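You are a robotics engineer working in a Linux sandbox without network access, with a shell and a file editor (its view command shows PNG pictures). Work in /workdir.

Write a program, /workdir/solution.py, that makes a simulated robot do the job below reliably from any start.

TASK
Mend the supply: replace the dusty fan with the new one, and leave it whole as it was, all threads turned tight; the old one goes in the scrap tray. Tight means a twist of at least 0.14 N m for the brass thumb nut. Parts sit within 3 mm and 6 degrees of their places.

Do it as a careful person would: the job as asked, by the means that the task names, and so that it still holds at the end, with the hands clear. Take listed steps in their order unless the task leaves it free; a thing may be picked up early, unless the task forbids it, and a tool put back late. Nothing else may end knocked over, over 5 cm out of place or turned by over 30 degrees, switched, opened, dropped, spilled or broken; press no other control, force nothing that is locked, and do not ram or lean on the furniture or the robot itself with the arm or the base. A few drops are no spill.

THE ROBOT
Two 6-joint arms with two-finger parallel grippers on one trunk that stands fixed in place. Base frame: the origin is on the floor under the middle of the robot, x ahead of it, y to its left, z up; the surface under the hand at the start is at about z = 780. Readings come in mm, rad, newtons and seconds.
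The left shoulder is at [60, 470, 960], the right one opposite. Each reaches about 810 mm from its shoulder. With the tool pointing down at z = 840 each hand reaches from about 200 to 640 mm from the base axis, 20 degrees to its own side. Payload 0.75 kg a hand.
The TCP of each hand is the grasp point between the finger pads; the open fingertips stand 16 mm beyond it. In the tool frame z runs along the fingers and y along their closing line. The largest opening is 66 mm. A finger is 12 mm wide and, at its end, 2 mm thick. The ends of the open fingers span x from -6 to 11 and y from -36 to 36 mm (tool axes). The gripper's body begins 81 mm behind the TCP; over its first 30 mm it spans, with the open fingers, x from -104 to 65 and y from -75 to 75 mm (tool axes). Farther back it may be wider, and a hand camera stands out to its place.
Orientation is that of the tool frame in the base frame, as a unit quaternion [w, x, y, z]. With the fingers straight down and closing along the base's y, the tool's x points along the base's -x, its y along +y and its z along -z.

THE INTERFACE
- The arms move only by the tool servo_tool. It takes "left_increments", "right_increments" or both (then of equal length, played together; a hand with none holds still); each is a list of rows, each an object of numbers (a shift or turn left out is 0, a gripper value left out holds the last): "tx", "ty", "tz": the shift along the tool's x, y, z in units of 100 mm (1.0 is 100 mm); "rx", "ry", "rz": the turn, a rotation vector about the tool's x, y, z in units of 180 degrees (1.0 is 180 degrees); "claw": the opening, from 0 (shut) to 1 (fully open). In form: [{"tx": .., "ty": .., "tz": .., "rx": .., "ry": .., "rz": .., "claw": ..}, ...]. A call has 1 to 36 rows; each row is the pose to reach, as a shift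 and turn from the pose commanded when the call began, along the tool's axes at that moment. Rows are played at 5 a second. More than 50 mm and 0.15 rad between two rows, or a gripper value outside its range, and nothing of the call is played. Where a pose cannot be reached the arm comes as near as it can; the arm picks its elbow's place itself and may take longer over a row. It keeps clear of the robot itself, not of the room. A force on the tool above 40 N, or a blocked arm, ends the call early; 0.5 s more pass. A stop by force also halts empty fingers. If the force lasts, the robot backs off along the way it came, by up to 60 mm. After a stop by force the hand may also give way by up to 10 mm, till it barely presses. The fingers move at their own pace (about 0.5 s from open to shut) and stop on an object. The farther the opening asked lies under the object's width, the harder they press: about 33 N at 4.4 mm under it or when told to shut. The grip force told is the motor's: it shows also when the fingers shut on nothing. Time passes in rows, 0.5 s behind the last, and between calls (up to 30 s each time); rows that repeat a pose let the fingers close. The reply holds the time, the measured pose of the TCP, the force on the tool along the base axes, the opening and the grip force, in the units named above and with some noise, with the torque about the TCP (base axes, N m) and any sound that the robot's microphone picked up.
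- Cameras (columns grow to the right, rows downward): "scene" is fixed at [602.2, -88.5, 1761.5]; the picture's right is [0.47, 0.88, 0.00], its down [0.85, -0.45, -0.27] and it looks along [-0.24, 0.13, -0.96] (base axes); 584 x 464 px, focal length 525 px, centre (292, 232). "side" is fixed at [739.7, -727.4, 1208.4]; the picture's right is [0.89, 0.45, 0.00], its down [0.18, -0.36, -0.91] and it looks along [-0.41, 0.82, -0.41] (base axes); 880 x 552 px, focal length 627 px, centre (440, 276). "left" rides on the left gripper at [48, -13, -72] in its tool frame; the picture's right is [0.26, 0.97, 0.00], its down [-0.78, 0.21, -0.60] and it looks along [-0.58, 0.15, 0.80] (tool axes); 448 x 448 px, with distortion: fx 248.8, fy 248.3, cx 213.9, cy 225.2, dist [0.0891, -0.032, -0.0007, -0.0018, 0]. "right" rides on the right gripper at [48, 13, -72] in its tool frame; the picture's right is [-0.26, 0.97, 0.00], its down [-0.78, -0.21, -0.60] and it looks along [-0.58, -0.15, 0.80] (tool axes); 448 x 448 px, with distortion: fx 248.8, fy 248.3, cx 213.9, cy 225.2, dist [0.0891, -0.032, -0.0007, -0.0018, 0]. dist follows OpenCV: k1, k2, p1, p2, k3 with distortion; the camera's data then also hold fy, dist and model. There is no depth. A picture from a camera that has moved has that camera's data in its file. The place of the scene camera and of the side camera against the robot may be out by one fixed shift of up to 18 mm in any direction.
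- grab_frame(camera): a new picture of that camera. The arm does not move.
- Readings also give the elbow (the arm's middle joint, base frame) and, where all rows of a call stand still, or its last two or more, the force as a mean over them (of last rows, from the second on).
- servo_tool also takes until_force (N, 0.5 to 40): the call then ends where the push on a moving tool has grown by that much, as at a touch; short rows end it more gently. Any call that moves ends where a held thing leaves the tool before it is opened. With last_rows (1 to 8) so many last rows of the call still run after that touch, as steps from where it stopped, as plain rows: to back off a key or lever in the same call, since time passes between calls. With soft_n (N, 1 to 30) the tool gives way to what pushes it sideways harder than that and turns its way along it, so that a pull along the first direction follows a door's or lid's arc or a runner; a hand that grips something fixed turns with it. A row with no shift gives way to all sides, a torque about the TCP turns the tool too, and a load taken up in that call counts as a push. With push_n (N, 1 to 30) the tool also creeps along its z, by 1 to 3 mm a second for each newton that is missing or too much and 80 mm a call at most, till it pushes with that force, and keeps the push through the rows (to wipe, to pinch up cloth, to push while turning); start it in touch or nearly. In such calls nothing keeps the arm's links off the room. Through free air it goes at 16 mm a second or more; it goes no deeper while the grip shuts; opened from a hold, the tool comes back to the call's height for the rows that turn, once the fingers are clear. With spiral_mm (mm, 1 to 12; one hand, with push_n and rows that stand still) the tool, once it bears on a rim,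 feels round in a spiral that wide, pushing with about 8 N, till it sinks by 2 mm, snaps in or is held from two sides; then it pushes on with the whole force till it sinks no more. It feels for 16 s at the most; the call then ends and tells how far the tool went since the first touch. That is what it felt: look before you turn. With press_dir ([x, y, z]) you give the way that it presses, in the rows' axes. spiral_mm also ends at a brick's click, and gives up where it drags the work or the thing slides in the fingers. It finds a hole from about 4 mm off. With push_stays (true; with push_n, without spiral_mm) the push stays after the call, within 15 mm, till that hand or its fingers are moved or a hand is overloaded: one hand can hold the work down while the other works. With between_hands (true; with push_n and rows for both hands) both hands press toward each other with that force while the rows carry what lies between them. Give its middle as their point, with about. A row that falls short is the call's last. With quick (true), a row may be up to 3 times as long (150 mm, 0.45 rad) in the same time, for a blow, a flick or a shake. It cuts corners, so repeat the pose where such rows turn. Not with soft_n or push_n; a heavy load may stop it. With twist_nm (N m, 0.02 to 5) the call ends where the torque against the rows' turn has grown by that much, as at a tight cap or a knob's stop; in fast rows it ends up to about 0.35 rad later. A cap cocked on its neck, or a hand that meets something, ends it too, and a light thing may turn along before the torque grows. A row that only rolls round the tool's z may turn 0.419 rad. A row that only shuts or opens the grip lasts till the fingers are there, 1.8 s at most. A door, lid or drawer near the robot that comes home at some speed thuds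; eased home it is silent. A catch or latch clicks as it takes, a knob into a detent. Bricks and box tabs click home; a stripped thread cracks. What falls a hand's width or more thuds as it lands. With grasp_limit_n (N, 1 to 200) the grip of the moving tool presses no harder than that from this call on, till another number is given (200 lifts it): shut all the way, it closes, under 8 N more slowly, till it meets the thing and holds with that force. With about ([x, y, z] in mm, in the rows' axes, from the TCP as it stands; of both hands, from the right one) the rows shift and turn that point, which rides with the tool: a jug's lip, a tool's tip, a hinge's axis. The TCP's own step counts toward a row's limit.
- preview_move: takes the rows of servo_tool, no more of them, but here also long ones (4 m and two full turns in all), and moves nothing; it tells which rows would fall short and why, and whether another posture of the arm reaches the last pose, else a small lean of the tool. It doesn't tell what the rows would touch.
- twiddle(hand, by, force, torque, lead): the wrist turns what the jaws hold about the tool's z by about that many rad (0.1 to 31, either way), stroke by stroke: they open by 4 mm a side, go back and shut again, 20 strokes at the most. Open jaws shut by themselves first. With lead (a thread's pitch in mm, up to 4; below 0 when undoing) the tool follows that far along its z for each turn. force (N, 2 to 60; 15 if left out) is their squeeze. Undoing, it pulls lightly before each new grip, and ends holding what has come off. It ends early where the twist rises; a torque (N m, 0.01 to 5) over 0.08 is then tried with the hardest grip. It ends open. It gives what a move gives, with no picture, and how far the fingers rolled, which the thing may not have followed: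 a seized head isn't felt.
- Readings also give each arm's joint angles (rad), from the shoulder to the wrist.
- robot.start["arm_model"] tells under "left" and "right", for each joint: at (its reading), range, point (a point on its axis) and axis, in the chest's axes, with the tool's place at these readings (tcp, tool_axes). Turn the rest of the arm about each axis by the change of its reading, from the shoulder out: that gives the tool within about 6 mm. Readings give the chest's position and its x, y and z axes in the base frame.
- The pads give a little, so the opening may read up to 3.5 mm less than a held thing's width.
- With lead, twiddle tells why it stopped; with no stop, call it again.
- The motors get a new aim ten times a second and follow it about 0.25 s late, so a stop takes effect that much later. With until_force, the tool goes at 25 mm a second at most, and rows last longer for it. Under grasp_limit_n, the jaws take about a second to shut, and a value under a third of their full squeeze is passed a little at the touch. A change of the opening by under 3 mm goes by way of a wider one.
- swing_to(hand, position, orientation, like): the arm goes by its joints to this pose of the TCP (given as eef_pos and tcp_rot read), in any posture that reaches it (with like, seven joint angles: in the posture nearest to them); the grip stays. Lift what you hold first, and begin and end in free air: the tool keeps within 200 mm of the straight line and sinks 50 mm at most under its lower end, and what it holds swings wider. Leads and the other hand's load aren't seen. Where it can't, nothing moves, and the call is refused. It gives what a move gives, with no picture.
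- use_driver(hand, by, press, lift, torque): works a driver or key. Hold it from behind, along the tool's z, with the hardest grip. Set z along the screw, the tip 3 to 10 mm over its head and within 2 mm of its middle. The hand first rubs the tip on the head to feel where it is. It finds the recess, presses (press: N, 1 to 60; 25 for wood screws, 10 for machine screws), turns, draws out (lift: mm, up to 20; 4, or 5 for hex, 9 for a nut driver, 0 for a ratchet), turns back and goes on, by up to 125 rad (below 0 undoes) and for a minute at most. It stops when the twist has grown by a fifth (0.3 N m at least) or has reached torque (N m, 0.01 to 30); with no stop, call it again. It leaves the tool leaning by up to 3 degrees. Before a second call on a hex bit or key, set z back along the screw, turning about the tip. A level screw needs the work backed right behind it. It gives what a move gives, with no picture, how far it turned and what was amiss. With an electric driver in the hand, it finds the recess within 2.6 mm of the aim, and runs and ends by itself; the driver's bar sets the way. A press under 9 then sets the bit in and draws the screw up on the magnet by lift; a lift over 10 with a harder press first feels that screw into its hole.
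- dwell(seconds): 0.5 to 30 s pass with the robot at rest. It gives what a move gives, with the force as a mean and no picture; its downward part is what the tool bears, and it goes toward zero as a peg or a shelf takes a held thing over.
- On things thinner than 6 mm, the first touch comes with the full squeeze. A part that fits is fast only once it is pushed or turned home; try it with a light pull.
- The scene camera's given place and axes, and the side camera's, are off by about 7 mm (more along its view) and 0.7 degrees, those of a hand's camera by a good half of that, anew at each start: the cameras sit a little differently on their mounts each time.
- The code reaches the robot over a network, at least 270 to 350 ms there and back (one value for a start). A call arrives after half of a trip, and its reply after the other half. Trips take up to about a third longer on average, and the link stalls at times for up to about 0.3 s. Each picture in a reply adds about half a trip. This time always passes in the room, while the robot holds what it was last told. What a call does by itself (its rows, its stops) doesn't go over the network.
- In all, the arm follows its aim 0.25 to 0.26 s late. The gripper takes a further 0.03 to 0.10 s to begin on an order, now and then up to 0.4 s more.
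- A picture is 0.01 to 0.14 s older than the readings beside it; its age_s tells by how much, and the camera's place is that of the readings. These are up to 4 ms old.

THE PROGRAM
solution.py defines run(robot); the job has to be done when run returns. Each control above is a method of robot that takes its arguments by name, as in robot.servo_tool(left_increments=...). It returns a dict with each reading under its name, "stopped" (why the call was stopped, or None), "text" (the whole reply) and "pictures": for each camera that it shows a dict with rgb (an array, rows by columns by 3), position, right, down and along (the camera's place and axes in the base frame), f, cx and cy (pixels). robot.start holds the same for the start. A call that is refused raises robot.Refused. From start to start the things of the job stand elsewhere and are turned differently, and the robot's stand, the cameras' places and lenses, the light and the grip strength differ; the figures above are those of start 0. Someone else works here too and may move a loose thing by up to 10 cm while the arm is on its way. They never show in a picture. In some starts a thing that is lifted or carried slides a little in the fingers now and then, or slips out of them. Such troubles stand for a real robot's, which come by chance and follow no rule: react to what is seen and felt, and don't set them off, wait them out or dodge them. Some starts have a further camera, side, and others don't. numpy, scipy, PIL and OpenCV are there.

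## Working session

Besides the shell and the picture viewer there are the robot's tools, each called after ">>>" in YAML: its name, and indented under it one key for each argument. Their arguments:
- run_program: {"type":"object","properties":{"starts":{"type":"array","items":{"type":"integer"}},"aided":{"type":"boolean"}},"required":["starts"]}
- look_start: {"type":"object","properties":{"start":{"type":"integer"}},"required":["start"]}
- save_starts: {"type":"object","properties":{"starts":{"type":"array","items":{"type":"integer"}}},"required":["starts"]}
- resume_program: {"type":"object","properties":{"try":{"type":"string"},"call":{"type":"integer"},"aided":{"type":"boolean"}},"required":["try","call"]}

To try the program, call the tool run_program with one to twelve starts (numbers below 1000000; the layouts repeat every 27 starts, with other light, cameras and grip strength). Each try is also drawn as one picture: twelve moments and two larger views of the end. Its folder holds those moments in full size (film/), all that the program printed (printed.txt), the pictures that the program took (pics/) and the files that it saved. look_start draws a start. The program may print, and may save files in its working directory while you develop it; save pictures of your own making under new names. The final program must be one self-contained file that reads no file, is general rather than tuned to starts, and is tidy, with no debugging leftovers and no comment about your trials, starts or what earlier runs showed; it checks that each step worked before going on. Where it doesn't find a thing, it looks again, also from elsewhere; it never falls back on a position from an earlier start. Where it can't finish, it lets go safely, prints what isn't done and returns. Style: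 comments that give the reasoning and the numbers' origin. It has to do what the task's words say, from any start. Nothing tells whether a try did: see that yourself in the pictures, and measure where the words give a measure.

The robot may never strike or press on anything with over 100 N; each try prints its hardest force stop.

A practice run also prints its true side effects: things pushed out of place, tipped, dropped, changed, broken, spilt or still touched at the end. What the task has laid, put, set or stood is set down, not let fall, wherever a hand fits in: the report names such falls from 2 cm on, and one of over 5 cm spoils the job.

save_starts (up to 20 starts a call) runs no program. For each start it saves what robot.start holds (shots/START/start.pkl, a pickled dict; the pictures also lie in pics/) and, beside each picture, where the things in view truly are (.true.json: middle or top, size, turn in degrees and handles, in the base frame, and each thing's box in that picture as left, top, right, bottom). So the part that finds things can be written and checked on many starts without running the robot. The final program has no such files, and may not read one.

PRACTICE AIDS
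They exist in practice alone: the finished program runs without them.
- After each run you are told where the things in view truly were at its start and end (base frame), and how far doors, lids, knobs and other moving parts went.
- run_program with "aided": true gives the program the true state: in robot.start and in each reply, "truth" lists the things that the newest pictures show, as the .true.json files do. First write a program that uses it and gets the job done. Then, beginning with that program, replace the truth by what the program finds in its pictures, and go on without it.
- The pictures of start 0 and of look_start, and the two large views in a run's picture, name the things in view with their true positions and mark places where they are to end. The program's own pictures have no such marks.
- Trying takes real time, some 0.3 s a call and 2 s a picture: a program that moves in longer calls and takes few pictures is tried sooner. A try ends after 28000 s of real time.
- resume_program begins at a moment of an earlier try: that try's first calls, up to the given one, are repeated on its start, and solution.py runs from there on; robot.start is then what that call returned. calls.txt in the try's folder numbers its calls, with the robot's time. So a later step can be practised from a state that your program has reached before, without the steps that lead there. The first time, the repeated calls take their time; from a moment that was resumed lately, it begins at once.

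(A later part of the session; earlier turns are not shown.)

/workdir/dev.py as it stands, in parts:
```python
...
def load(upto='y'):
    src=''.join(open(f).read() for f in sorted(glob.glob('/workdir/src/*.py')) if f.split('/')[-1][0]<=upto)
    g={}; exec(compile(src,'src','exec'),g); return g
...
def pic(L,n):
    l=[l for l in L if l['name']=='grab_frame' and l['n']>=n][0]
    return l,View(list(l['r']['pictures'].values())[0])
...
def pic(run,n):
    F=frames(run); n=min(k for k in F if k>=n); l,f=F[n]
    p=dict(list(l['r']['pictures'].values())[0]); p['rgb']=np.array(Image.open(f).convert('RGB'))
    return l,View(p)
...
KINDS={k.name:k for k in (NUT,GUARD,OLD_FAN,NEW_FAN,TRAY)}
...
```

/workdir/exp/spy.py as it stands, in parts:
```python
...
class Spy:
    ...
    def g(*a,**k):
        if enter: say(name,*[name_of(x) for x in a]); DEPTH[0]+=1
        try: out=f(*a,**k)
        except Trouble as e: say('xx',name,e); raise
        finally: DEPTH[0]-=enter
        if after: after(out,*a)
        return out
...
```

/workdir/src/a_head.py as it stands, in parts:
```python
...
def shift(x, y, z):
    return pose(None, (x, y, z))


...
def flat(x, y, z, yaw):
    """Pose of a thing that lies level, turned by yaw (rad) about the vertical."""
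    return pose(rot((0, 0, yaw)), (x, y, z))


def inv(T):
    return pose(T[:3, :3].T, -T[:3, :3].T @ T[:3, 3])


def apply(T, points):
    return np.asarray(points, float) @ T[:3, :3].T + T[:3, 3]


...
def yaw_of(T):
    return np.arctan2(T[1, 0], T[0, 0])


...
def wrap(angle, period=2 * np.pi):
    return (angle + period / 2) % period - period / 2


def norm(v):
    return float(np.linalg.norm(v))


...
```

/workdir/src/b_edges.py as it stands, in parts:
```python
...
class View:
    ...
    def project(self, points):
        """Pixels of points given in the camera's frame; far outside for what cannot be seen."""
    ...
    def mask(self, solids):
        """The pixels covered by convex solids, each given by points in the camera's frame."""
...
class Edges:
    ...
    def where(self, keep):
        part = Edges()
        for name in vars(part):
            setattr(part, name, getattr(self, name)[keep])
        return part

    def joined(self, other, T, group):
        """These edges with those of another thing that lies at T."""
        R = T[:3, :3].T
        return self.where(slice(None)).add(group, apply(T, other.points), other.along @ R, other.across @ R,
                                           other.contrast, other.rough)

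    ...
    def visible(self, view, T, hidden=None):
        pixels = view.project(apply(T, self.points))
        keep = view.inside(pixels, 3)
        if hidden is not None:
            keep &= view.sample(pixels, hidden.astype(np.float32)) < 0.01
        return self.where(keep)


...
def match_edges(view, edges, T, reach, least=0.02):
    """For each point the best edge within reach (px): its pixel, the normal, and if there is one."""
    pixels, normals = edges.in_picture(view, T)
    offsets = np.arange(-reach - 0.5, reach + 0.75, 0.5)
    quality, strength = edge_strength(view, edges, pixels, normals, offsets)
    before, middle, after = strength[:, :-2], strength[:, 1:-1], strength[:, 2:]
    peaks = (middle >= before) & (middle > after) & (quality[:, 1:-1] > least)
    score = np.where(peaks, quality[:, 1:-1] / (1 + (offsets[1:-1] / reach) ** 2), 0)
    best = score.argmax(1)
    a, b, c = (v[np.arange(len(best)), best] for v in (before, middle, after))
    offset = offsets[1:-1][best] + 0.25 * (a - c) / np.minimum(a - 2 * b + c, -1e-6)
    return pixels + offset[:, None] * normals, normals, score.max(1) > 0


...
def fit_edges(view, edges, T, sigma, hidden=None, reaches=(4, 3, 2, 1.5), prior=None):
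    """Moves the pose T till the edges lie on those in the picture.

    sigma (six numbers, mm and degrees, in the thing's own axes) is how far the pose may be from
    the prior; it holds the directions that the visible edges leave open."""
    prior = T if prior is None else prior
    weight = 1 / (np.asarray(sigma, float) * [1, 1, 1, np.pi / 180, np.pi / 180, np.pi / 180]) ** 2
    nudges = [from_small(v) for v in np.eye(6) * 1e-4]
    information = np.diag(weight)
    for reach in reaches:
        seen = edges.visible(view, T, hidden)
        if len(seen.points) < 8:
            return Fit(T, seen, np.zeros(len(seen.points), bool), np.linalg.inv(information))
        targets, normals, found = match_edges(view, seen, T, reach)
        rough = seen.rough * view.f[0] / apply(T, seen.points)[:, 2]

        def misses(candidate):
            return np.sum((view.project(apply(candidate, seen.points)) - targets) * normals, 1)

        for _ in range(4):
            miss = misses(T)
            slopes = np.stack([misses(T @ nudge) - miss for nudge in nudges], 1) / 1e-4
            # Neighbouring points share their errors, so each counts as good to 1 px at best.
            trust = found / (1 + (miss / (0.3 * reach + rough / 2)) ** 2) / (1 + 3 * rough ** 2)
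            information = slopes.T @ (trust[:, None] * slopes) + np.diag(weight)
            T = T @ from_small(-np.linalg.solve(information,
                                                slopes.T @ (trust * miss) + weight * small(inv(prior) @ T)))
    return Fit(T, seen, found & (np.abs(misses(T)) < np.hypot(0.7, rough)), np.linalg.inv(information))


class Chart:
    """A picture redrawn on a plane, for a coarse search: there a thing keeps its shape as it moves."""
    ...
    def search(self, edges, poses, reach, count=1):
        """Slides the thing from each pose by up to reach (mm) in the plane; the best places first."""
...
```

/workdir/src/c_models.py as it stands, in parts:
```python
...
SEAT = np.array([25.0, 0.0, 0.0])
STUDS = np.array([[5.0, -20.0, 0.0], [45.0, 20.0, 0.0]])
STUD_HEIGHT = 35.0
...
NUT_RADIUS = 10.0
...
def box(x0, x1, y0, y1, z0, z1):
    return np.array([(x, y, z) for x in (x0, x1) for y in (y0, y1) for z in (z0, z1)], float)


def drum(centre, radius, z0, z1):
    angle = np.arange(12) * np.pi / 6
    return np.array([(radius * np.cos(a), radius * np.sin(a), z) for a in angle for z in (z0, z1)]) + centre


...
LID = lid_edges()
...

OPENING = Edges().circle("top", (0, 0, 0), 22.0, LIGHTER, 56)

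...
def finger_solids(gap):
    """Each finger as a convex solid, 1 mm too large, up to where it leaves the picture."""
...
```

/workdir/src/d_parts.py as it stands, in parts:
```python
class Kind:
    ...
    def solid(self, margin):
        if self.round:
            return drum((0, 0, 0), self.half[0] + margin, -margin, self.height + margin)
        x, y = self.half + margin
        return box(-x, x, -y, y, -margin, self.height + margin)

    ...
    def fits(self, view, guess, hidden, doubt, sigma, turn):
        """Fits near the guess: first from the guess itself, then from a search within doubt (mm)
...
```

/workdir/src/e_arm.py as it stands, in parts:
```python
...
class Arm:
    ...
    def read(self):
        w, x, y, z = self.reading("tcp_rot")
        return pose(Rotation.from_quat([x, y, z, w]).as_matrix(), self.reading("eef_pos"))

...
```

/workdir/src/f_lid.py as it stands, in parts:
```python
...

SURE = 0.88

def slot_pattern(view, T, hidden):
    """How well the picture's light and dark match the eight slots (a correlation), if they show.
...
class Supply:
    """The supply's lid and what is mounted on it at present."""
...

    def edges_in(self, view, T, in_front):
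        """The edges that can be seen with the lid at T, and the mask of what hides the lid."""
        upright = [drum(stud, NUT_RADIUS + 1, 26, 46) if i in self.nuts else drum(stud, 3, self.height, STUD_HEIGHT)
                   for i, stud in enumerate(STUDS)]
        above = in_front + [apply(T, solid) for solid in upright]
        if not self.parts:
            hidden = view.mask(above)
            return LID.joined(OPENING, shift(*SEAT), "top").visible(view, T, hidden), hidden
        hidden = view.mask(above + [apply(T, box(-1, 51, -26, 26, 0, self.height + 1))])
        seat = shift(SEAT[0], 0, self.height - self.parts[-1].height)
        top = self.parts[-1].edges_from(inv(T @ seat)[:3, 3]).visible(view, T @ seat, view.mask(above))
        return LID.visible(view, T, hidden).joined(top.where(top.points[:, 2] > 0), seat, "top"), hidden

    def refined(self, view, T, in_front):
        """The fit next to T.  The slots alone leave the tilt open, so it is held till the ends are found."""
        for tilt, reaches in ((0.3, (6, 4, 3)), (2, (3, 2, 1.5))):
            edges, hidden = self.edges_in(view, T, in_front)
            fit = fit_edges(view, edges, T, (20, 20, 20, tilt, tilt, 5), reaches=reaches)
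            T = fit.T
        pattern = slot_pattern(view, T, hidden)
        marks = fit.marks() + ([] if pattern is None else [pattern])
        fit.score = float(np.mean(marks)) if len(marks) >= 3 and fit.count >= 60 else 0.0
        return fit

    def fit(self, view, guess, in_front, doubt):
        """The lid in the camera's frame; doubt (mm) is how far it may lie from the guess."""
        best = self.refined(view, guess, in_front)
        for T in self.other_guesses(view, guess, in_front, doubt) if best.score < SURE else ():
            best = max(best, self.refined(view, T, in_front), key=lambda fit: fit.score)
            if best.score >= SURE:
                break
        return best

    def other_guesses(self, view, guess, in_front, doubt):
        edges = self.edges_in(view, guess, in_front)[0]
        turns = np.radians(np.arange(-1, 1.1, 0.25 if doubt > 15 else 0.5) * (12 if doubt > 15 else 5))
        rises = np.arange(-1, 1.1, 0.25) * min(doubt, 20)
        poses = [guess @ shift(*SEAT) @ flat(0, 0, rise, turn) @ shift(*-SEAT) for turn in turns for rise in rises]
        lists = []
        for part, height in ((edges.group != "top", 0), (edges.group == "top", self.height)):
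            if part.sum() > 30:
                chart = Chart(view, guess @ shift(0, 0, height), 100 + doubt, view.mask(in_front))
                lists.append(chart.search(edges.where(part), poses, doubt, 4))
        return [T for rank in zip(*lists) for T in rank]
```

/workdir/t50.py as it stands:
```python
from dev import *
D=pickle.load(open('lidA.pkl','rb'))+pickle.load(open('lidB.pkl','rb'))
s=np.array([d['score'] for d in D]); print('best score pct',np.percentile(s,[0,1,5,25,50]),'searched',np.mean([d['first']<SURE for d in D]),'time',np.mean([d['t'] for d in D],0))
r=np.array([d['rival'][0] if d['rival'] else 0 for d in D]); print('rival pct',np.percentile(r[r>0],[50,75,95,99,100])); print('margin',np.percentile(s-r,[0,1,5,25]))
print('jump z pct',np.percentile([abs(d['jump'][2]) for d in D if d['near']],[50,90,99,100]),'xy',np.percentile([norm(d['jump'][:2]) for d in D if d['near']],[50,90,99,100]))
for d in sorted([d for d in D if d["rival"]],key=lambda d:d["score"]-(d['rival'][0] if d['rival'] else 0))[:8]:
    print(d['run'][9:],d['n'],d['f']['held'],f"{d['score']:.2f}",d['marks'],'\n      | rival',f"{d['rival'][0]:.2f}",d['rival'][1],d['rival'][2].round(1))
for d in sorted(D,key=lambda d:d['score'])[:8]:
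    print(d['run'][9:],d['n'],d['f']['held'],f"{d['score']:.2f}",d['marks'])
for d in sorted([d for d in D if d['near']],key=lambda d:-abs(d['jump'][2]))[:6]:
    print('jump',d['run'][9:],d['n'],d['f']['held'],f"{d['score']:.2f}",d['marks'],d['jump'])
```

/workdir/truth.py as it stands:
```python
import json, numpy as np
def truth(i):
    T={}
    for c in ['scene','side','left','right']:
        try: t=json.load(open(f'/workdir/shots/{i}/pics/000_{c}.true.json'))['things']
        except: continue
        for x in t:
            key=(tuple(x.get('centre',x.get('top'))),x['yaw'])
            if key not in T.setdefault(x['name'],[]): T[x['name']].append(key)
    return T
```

View /workdir/v/m.png

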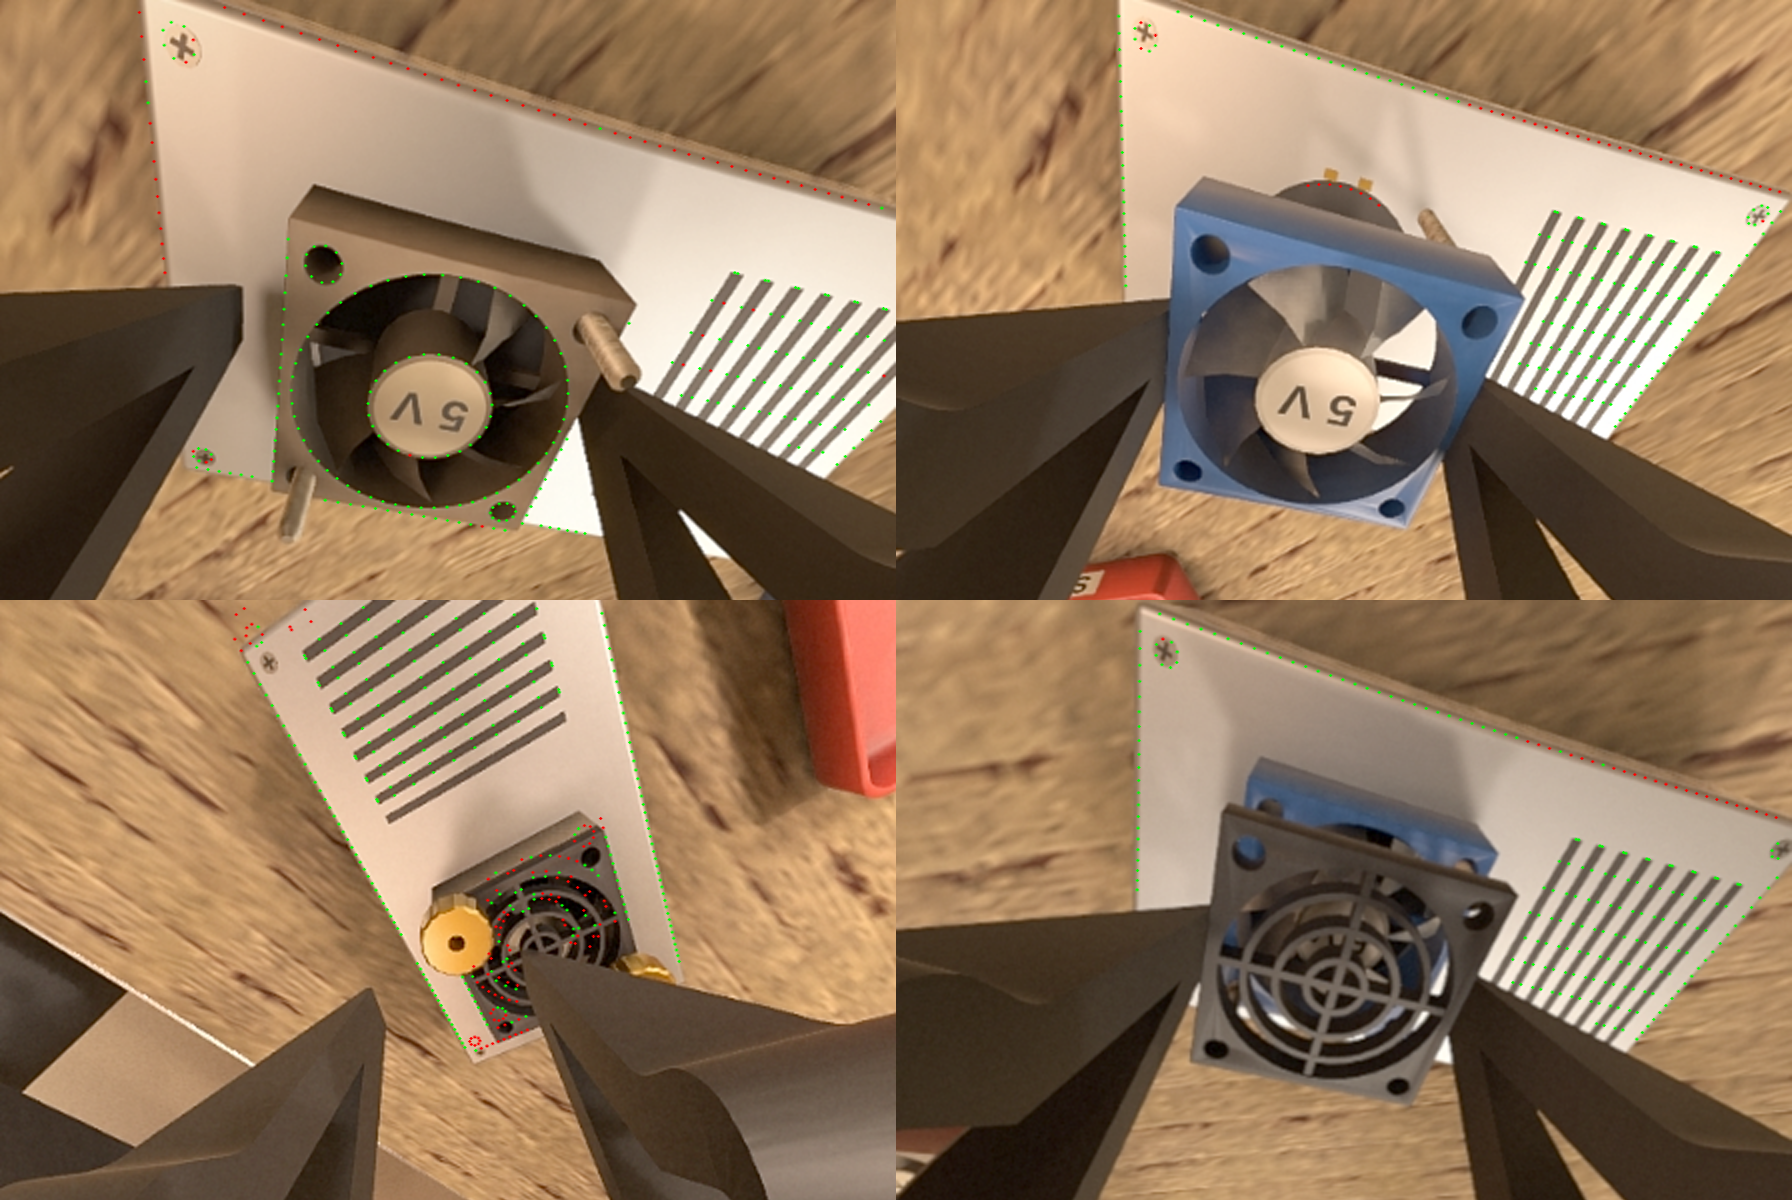

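```bash
cd /workdir && python3 - <<'EOF'
p='src/b_edges.py'; s=open(p).read()
s=s.replace('''    offsets = np.arange(-reach - 0.5, reach + 0.75, 0.5)
''','''    reach = np.broadcast_to(reach, len(pixels))[:, None]
    most = int(2 * reach.max()) + 1
    offsets = np.arange(-most, most + 1) / 2
''')
s=s.replace("(quality[:, 1:-1] > least)\n","(quality[:, 1:-1] > least) & (np.abs(offsets[1:-1]) <= reach)\n")
s=s.replace('''        targets, normals, found = match_edges(view, seen, T, reach)
        rough = seen.rough * view.f[0] / apply(T, seen.points)[:, 2]
''','''        rough = seen.rough * view.f[0] / np.maximum(apply(T, seen.points)[:, 2], 50)
        targets, normals, found = match_edges(view, seen, T, reach + rough)
''').replace("np.hypot(0.7, rough)","np.hypot(0.7, 1.4 * rough)")
open(p,'w').write(s)
p='src/f_lid.py'; s=open(p).read()
s=s.replace('''    def other_guesses(self, view, guess, in_front, doubt):
''','''    def other_guesses(self, view, guess, fitted, in_front, doubt):
        """A slot further each way, and then the best places of a search by the lid and by its top part."""
        yield from (fitted @ shift(x, 0, 0) for x in (-6, 6))
''').replace("self.other_guesses(view, guess, in_front, doubt)","self.other_guesses(view, guess, best.T, in_front, doubt)").replace("        return [T for rank in zip(*lists) for T in rank]","        yield from (T for rank in zip(*lists) for T in rank)")
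open(p,'w').write(s)
EOF
export OMP_NUM_THREADS=1 OPENBLAS_NUM_THREADS=1; time (python3 t49.py lidA.pkl 0 1 3 10 & python3 t49.py lidB.pkl 6 7 19 24; wait); python3 t50.py; python3 - <<'EOF'
from dev import *
import collections
D=pickle.load(open('lidA.pkl','rb'))+pickle.load(open('lidB.pkl','rb'))
res=collections.defaultdict(list)
for d in D:
    f=d['f']
    if f['parts']: continue
    l,v=pic(d['run'],d['n']); T=d['T']
    S=Supply(np.eye(4)); S.parts=[]; S.nuts={}
    front=[apply(f['mount'],s) for s in finger_solids(f['gap'])]+([apply(f['mount']@f['hold'],KINDS[f['held']].solid(1.5))] if f['held'] else [])
    e=S.edges_in(v,T,front)[0]; t,nr,found=match_edges(v,e,T,4,0.02); pix=v.project(apply(T,e.points))
    scale=np.abs(np.sum((v.project(apply(T,e.points+e.across))-pix)*nr,1)); off=np.sum((t-pix)*nr,1)/scale
    c=(e.group=='top')&found
    if c.sum()>5: res[d['run']].append(np.median(off[c]))
for k,r in res.items(): print(k,len(r),np.percentile(r,[10,50,90]))
EOF
```

```text
492
553
best score pct [0.73 0.79 0.86 0.94 0.97] searched 0.09760765550239234 time [0.04 0.09]
rival pct [0.58 0.73 0.78 0.83 0.9 ]
margin [0.   0.14 0.27 0.9 ]
jump z pct [0.11 0.39 1.52 5.92] xy [ 0.32  1.59  8.86 34.61]
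7 399 guard 0.80 fan end:1.00/22 marks:0.97/32 side:0.63/57 slot:1.00/92 slot end:1.00/24 top:0.00/6 p0.97 
      | rival 0.80 fan end:0.00/22 marks:0.78/32 side:1.00/58 slot:1.00/94 slot end:1.00/24 top:0.82/11 p0.97 [-1.4  0.1 -3.8]
0 282 new fan 0.98 fan end:1.00/18 marks:0.94/16 side:1.00/41 slot:1.00/61 slot end:1.00/4 p0.98 
      | rival 0.90 fan end:0.94/18 marks:0.79/14 side:0.97/38 slot:0.96/52 p0.83 [-2.7  0.2  6.4]
1 75 None 0.96 marks:0.94/35 side:1.00/65 slot:1.00/109 top:0.98/84 p0.89 
      | rival 0.86 marks:1.00/24 side:1.00/65 slot:1.00/93 top:0.53/70 p0.78 [-6.   0.1 -0.7]
0 522 guard 0.86 fan end:1.00/23 marks:0.88/32 side:0.98/57 slot:1.00/74 slot end:1.00/24 top:0.17/6 p0.98 
      | rival 0.76 fan end:0.00/24 marks:0.91/32 side:0.96/57 slot:1.00/76 slot end:1.00/24 top:0.44/9 p0.98 [-0.7 -0.1 -2.1]
0 414 guard 0.86 fan end:1.00/21 marks:1.00/27 side:1.00/49 slot:1.00/70 slot end:1.00/21 top:0.07/14 p0.97 
      | rival 0.75 fan end:0.00/22 marks:0.68/28 side:1.00/50 slot:1.00/77 slot end:1.00/21 top:0.60/15 p0.97 [-1.6 -0.  -4. ]
3 405 guard 0.91 fan end:1.00/20 marks:0.78/32 side:0.67/55 slot:1.00/89 slot end:1.00/22 p0.99 
      | rival 0.78 fan end:0.00/20 marks:0.69/32 side:1.00/56 slot:1.00/92 slot end:1.00/23 p0.99 [-2.8  0.3 -6.9]
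7 375 guard 0.92 fan end:1.00/20 marks:1.00/32 side:0.53/58 slot:1.00/88 slot end:1.00/24 p0.97 
      | rival 0.78 fan end:0.05/21 marks:0.69/32 side:1.00/58 slot:1.00/90 slot end:1.00/24 p0.97 [-3.4  0.5 -8.2]
7 381 guard 0.92 fan end:1.00/21 marks:1.00/32 side:0.55/58 slot:1.00/92 slot end:1.00/24 p0.97 
      | rival 0.78 fan end:0.05/21 marks:0.69/32 side:1.00/58 slot:1.00/96 slot end:1.00/24 p0.97 [-3.4  0.4 -8.1]
24 8 None 0.73 fan end:0.45/11 marks:0.62/39 side:0.98/97 slot:0.98/93 slot end:0.00/2 top:0.49/144 p0.85
3 346 new fan 0.78 fan end:1.00/22 marks:0.78/32 side:0.67/54 slot:1.00/90 slot end:1.00/26 top:0.00/10 p0.99
3 348 new fan 0.78 fan end:1.00/23 marks:0.84/32 side:0.63/54 slot:1.00/91 slot end:1.00/26 top:0.00/10 p0.99
1 361 None 0.78 fan end:0.00/15 marks:0.84/25 side:0.92/61 slot:0.98/66 slot end:0.75/8 top:1.00/143 p0.97
3 338 new fan 0.78 fan end:1.00/22 marks:0.84/32 side:0.64/55 slot:1.00/89 slot end:1.00/26 top:0.00/8 p0.99
3 336 new fan 0.78 fan end:1.00/22 marks:0.81/32 side:0.67/55 slot:1.00/89 slot end:1.00/26 top:0.00/8 p0.99
3 340 new fan 0.78 fan end:1.00/22 marks:0.84/32 side:0.64/56 slot:1.00/88 slot end:1.00/25 top:0.00/8 p0.99
3 332 new fan 0.79 fan end:1.00/22 marks:0.84/32 side:0.66/56 slot:1.00/87 slot end:1.00/26 top:0.00/8 p0.99
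jump 7 35 None 0.96 fan end:1.00/24 marks:0.75/40 side:1.00/65 slot:1.00/83 slot end:1.00/22 top:0.98/124 p0.99 [-1.92  1.58 -5.92]
jump 7 646 None 0.98 fan end:1.00/23 marks:0.97/32 side:1.00/74 slot:1.00/105 top:0.96/138 p0.96 [0.62 0.59 5.76]
jump 3 25 None 0.96 fan end:1.00/32 marks:0.82/40 side:0.98/64 slot:1.00/123 top:0.99/132 p0.96 [2.46 0.62 3.78]
jump 7 24 None 0.98 marks:0.97/32 side:1.00/36 slot:1.00/101 slot end:1.00/27 top:0.99/127 p0.94 [ 2.86 34.49  2.77]
jump 7 658 None 0.95 fan end:0.00/4 marks:0.85/34 side:1.00/58 slot:1.00/108 top:0.96/115 p0.95 [-12.13 -19.85  -2.36]
jump 7 8 None 0.99 fan end:1.00/26 marks:0.95/39 side:1.00/64 slot:1.00/109 slot end:1.00/20 top:0.99/113 p0.97 [ 0.03 -0.73  2.23]
012_start0 12 [0.2  0.24 0.27]
012_start1 73 [0.09 0.11 0.14]
012_start3 11 [0.7  0.75 0.76]
012_start10 18 [0.33 0.35 0.38]
012_start6 21 [0.23 0.28 0.39]
012_start7 9 [0.42 0.44 0.46]
012_start19 8 [0.45 0.47 0.48]
012_start24 7 [0.41 0.44 0.46]
real	1m18.558s
user	2m18.172s
sys	0m0.734s
```

```bash
cd /workdir && sed -i 's/(0, 0, 0), 22.0, LIGHTER, 56)/(0, 0, 0), 22.35, LIGHTER, 56)/' src/c_models.py && cat > t53.py <<'EOF'
# end-to-end bias: where a held part that is on the studs seems to be
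from dev import *
import collections
D=pickle.load(open('lidA.pkl','rb'))+pickle.load(open('lidB.pkl','rb'))
res=collections.defaultdict(list)
for d in D:
    f=d['f']
    if not f['held']: continue
    k=KINDS[f['held']]; l,v=pic(d['run'],d['n'])
    P=inv(d['T'])@f['mount']@f['hold']
    if P[2,3]>36: continue
    h=[g for g in l['fits'] if g['kind'].startswith('held')]
    if not h: continue
    hidden=v.mask([apply(f['mount'],s) for s in finger_solids(f['gap'])])
    sigma=(3,.5,1.5,.7,3,.01) if k.round else (3,3,3,3,3,2)
    fit=next((x for x in k.fits(v,h[0]['T'],hidden,10,sigma,4) if x.score>0.7),None)
    if fit is None: continue
    P=inv(d['T'])@fit.T
    if P[2,3]>33: continue
    c=SEAT if not k.round else STUDS[np.argmin(np.linalg.norm(STUDS-P[:3,3],axis=1))]
    eye=inv(d['T'])[:3,3]
    res[d['run'][9:],k.name,int(np.sign(eye[1]))].append(np.r_[P[:2,3]-c[:2],P[2,3],np.degrees(wrap(yaw_of(P),np.pi/2)) if not k.round else 0,fit.score])
for k in sorted(res): r=np.array(res[k]); print(k,len(r),np.median(r,0)[[0,1,3]],'sd',r.std(0)[:2],'lowest z',r[:,2].min().round(1),'score',r[:,4].min().round(2))
EOF
python3 t53.py
```

```text
('0', 'dusty fan', 1) 2 [ 0.79 -0.15  0.01] sd [0.23 0.1 ] lowest z 12.1 score 0.83
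('0', 'guard', 1) 19 [-0.84 -0.65 -0.09] sd [3.09 0.54] lowest z 22.1 score 0.87
('0', 'new fan', 1) 5 [ 0.97 -0.19  0.01] sd [0.08 0.54] lowest z 0.5 score 0.89
('1', 'dusty fan', 1) 2 [0.48 0.64 0.  ] sd [0.11 0.01] lowest z 13.6 score 0.73
('1', 'guard', 1) 1 [ 0.01  0.51 -0.26] sd [0. 0.] lowest z 31.9 score 0.89
('1', 'new fan', 1) 33 [ 0.37  0.1  -0.13] sd [0.51 0.51] lowest z 0.1 score 0.84
('10', 'dusty fan', -1) 2 [-0.23  0.64  0.11] sd [0.01 0.05] lowest z 15.7 score 0.81
('10', 'guard', -1) 4 [ 0.54 -0.51 -0.19] sd [0.42 0.38] lowest z 22.9 score 0.9
('10', 'new fan', -1) 5 [ 0.8   0.19 -0.03] sd [0.05 0.19] lowest z 0.2 score 0.81
('19', 'dusty fan', -1) 2 [ 0.64 -0.92 -0.23] sd [0.02 0.  ] lowest z 13.6 score 0.82
('19', 'guard', -1) 4 [ 0.51 -1.01 -0.21] sd [0.19 0.22] lowest z 21.6 score 0.79
('19', 'new fan', -1) 5 [-0.19 -1.08 -0.18] sd [0.41 0.15] lowest z 0.4 score 0.89
('24', 'dusty fan', -1) 2 [ 0.64 -0.05 -0.06] sd [0.04 0.59] lowest z 12.3 score 0.88
('24', 'guard', -1) 4 [ 0.54 -0.85 -0.05] sd [0.28 0.6 ] lowest z 20.4 score 0.91
('24', 'new fan', -1) 5 [ 0.64 -1.06  0.02] sd [0.16 0.12] lowest z 1.0 score 0.78
('3', 'dusty fan', -1) 2 [-0.5  -0.14 -0.59] sd [0.12 0.2 ] lowest z 12.5 score 0.9
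('3', 'guard', -1) 13 [-0.67  0.12 -0.29] sd [0.36 0.62] lowest z 20.5 score 0.9
('3', 'new fan', -1) 5 [ 0.78 -0.69 -0.41] sd [0.28 0.61] lowest z 0.8 score 0.85
('6', 'dusty fan', -1) 2 [-0.6  -0.51 -0.01] sd [0.   0.55] lowest z 10.3 score 0.91
('6', 'guard', -1) 8 [-0.55 -0.89  0.01] sd [0.53 0.48] lowest z 20.0 score 0.89
('6', 'guard', 1) 3 [ 0.51 -0.51  0.14] sd [0.68 0.14] lowest z 25.2 score 0.86
('6', 'new fan', -1) 2 [-0.55  0.06  0.03] sd [0.03 0.09] lowest z 12.1 score 0.9
('6', 'new fan', 1) 11 [-0.92 -0.65 -0.01] sd [0.03 0.14] lowest z 0.3 score 0.82
('7', 'dusty fan', -1) 2 [-0.09 -0.38 -0.3 ] sd [0.44 0.07] lowest z 9.7 score 0.87
('7', 'guard', -1) 11 [ 0.58  0.44 -0.33] sd [0.61 0.55] lowest z 20.4 score 0.89
('7', 'new fan', -1) 5 [-0.45 -1.01 -0.39] sd [0.17 0.3 ] lowest z 0.6 score 0.89
('7', 'thumb nut', 1) 2 [0.49 0.25 0.  ] sd [0.01 0.06] lowest z 31.3 score 0.97
```

```bash
cd /workdir && python3 - <<'EOF'
p='src/f_lid.py'; s=open(p).read()
a=s.index('    def edges_in')
s=s[:a]+'''    def edges_in(self, view, T, in_front):
        """The edges that can be seen with the lid at T, and the mask of what hides the lid."""
        upright = [drum(stud, NUT_RADIUS + 1, 26, 46) if i in self.nuts else drum(stud, 3, self.height, STUD_HEIGHT)
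                   for i, stud in enumerate(STUDS)]
        above = in_front + [apply(T, solid) for solid in upright]
        seat, top, stack = shift(*SEAT), OPENING, []
        if self.parts:
            seat = shift(SEAT[0], 0, self.height - self.parts[-1].height)
            top = self.parts[-1].edges_from(inv(T @ seat)[:3, 3])
            top, stack = top.where(top.points[:, 2] > 0), [apply(T, box(-1, 51, -26, 26, 0, self.height + 1))]
        hidden, top = view.mask(above + stack), top.visible(view, T @ seat, view.mask(above))
        lid = LID.visible(view, T, hidden)
        return lid.joined(top, seat, "top") if len(top.points) >= 20 else lid, hidden

    def refined(self, view, T, in_front):
        """The fit next to T.  The slots alone leave the tilt open, so it is held till the ends are found."""
        for tilt, reaches in ((0.3, (6, 4, 3)), (2, (3, 2, 1.5))):
            edges, hidden = self.edges_in(view, T, in_front)
            fit = fit_edges(view, edges, T, (20, 20, 20, tilt, tilt, 5), reaches=reaches)
            T = fit.T
        pattern = slot_pattern(view, T, hidden)
        marks = fit.marks() + ([] if pattern is None else [pattern])
        fit.score = float(np.mean(marks)) if len(marks) >= 3 and fit.count >= 60 else 0.0
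        return fit

    def fit(self, view, guess, in_front, doubt):
        """The lid in the camera's frame; doubt (mm) is how far it is likely to lie from the guess."""
        best = None
        for reach in (0, doubt, 2 * doubt + 20):
            for T in self.searched(view, guess, in_front, reach) if reach else [guess]:
                fit = self.refined(view, T, in_front)
                best = fit if best is None or fit.score > best.score else best
                if best.score >= SURE:
                    return best
            neighbours = [self.refined(view, best.T @ shift(x, 0, 0), in_front) for x in (-6, 6)]
            best = max([best] + neighbours, key=lambda fit: fit.score)
            if best.score >= SURE:
                break
        return best

    def searched(self, view, guess, in_front, reach):
        """The best places within reach (mm) of the guess, in turn by the lid and by its top part."""
        edges = self.edges_in(view, guess, in_front)[0]
        turns = np.radians(np.arange(-1, 1.1, 0.25 if reach > 15 else 0.5) * (12 if reach > 15 else 5))
        rises = np.arange(-1, 1.1, 0.25) * min(reach, 20)
        poses = [guess @ shift(*SEAT) @ flat(0, 0, rise, turn) @ shift(*-SEAT) for turn in turns for rise in rises]
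        lists = []
        for part, height in ((edges.group != "top", 0), (edges.group == "top", self.height)):
            if part.sum() > 30:
                chart = Chart(view, guess @ shift(0, 0, height), 100 + reach, view.mask(in_front))
                lists.append(chart.search(edges.where(part), poses, reach, 4))
        return [T for rank in zip(*lists) for T in rank]
'''
s=s.replace('SURE = 0.88','SURE = 0.9')
open(p,'w').write(s)
EOF
sed -i '/if best.score<0.7: best=S.fit/d' t49.py
export OMP_NUM_THREADS=1 OPENBLAS_NUM_THREADS=1; time (python3 t49.py lidA.pkl 0 1 3 10 & python3 t49.py lidB.pkl 6 7 19 24; wait); python3 t50.py | cut -c1-150
```

```text
492
553
best score pct [0.78 0.82 0.9  0.95 0.97] searched 0.08708133971291866 time [0.04 0.15]
rival pct [0.59 0.74 0.8  0.83 0.9 ]
margin [0.09 0.15 0.26 0.92]
jump z pct [0.11 0.38 1.71 5.92] xy [ 0.32  1.57  8.95 34.61]
0 282 new fan 0.98 fan end:1.00/18 marks:0.94/16 side:1.00/41 slot:1.00/61 slot end:1.00/4 p0.98 
      | rival 0.90 fan end:0.94/18 marks:0.79/14 side:0.97/38 slot:0.96/52 p0.83 [-2.7  0.2  6.4]
1 75 None 0.96 marks:0.94/35 side:1.00/65 slot:1.00/109 top:0.98/84 p0.89 
      | rival 0.86 marks:1.00/24 side:1.00/65 slot:1.00/93 top:0.53/70 p0.78 [-6.   0.1 -0.7]
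3 417 guard 0.92 fan end:1.00/21 marks:0.88/32 side:0.65/55 slot:1.00/91 slot end:1.00/25 p0.99 
      | rival 0.80 fan end:0.10/21 marks:0.69/32 side:1.00/57 slot:1.00/95 slot end:1.00/25 p0.99 [-3.5  0.4 -9.1]
3 405 guard 0.91 fan end:1.00/20 marks:0.78/32 side:0.67/55 slot:1.00/89 slot end:1.00/22 p0.99 
      | rival 0.78 fan end:0.00/20 marks:0.69/32 side:1.00/56 slot:1.00/92 slot end:1.00/23 p0.99 [-2.8  0.3 -6.9]
7 381 guard 0.92 fan end:1.00/21 marks:1.00/32 side:0.52/58 slot:1.00/92 slot end:1.00/24 p0.97 
      | rival 0.78 fan end:0.05/21 marks:0.69/32 side:1.00/58 slot:1.00/96 slot end:1.00/24 p0.97 [-3.4  0.4 -8.1]
7 375 guard 0.92 fan end:1.00/20 marks:1.00/32 side:0.53/58 slot:1.00/88 slot end:1.00/24 p0.97 
      | rival 0.78 fan end:0.05/21 marks:0.69/32 side:1.00/58 slot:1.00/90 slot end:1.00/24 p0.97 [-3.4  0.5 -8.2]
7 399 guard 0.93 fan end:1.00/22 marks:1.00/32 side:0.62/58 slot:1.00/92 slot end:1.00/24 p0.97 
      | rival 0.79 fan end:0.04/23 marks:0.72/32 side:1.00/58 slot:1.00/94 slot end:1.00/24 p0.97 [-2.9  0.3 -7.8]
3 399 guard 0.92 fan end:1.00/20 marks:0.88/32 side:0.66/56 slot:1.00/90 slot end:1.00/24 p0.99 
      | rival 0.78 fan end:0.05/21 marks:0.62/32 side:1.00/57 slot:1.00/92 slot end:1.00/24 p0.99 [-3.4  0.3 -8.5]
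1 361 None 0.78 fan end:0.00/15 marks:0.84/25 side:0.93/61 slot:0.98/66 slot end:0.75/8 top:0.99/145 p0.97
7 654 None 0.79 fan end:0.00/6 marks:0.85/33 side:1.00/53 slot:1.00/97 top:1.00/68 p0.89
1 359 None 0.80 fan end:0.00/16 marks:0.80/25 side:0.95/63 slot:0.99/75 slot end:0.92/12 top:0.99/154 p0.96
1 625 None 0.81 fan end:0.00/16 marks:0.84/25 side:0.94/62 slot:1.00/72 slot end:0.90/10 top:0.99/147 p0.97
1 357 None 0.81 fan end:0.00/16 marks:0.81/27 side:0.98/63 slot:0.97/74 slot end:0.91/11 top:0.99/148 p0.98
6 297 None 0.81 fan end:0.00/15 marks:0.80/20 side:1.00/59 slot:0.96/56 slot end:1.00/5 top:0.91/152 p0.98
1 363 None 0.81 fan end:0.00/16 marks:0.77/22 side:0.97/61 slot:0.99/69 slot end:1.00/11 top:0.99/151 p0.97
6 299 None 0.81 fan end:0.00/16 marks:0.85/20 side:1.00/56 slot:0.97/58 slot end:1.00/5 top:0.89/151 p0.98
jump 7 35 None 0.96 fan end:1.00/24 marks:0.75/40 side:1.00/65 slot:1.00/83 slot end:1.00/22 top:0.98/124 p0.99 [-1.92  1.58 -5.92]
jump 7 646 None 0.98 fan end:1.00/23 marks:0.97/32 side:1.00/74 slot:1.00/105 top:0.96/138 p0.96 [0.62 0.59 5.76]
jump 3 25 None 0.96 fan end:1.00/32 marks:0.82/40 side:0.98/64 slot:1.00/123 top:0.99/132 p0.96 [2.46 0.62 3.78]
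jump 7 589 thumb nut 1.00 fan end:1.00/32 marks:1.00/8 side:1.00/38 top:1.00/47 [-0.79 -2.25 -3.54]
jump 7 24 None 0.98 marks:0.97/32 side:1.00/36 slot:1.00/101 slot end:1.00/27 top:0.99/127 p0.94 [ 2.86 34.49  2.77]
jump 7 658 None 0.95 fan end:0.00/4 marks:0.85/34 side:1.00/58 slot:1.00/108 top:0.96/115 p0.95 [-12.13 -19.85  -2.36]
real	1m48.336s
user	3m10.252s
sys	0m1.484s
```

```bash
cd /workdir && ls && wc -l src/*.py exp/*.py
```

```text
__pycache__
build.sh
dev.py
errs.pkl
exp
lidA.pkl
lidB.pkl
mont.py
nutcases.pkl
pics
refit.pkl
runs
shots
solution.py
src
start0
t1.py
t10.py
t11.py
t12.py
t13.py
t14.py
t15.py
t16.py
t17.py
t18.py
t19.py
t2.py
t20.py
t21.py
t22.py
t23.py
t24.py
t25.py
t26.py
t27.py
t28.py
t29.py
t3.py
t30.py
t31.py
t32.py
t33.py
t34.py
t4.py
t40.py
t41.py
t42.py
t43.py
t44.py
t45.py
t46.py
t47.py
t48.py
t49.py
t5.py
t50.py
t51.py
t52.py
t53.py
t6.py
t7.py
t8.py
t9.py
tab.py
tr.sh
truth.py
v
    75 src/a_head.py
   252 src/b_edges.py
   131 src/c_models.py
    72 src/d_kin.py
    49 src/d_parts.py
   324 src/e_arm.py
    89 src/f_lid.py
    85 src/g_scene.py
   149 src/h_bench.py
   216 src/i_hands.py
   365 src/j_job.py
     4 src/z_run.py
    44 exp/common.py
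    43 exp/common2.py
    23 exp/e2.py
    21 exp/e3.py
    22 exp/e4.py
    20 exp/e5.py
    22 exp/e6.py
    92 exp/e7.py
    77 exp/e8.py
    24 exp/e9.py
     1 exp/full.py
    81 exp/spy.py
  2281 total
```

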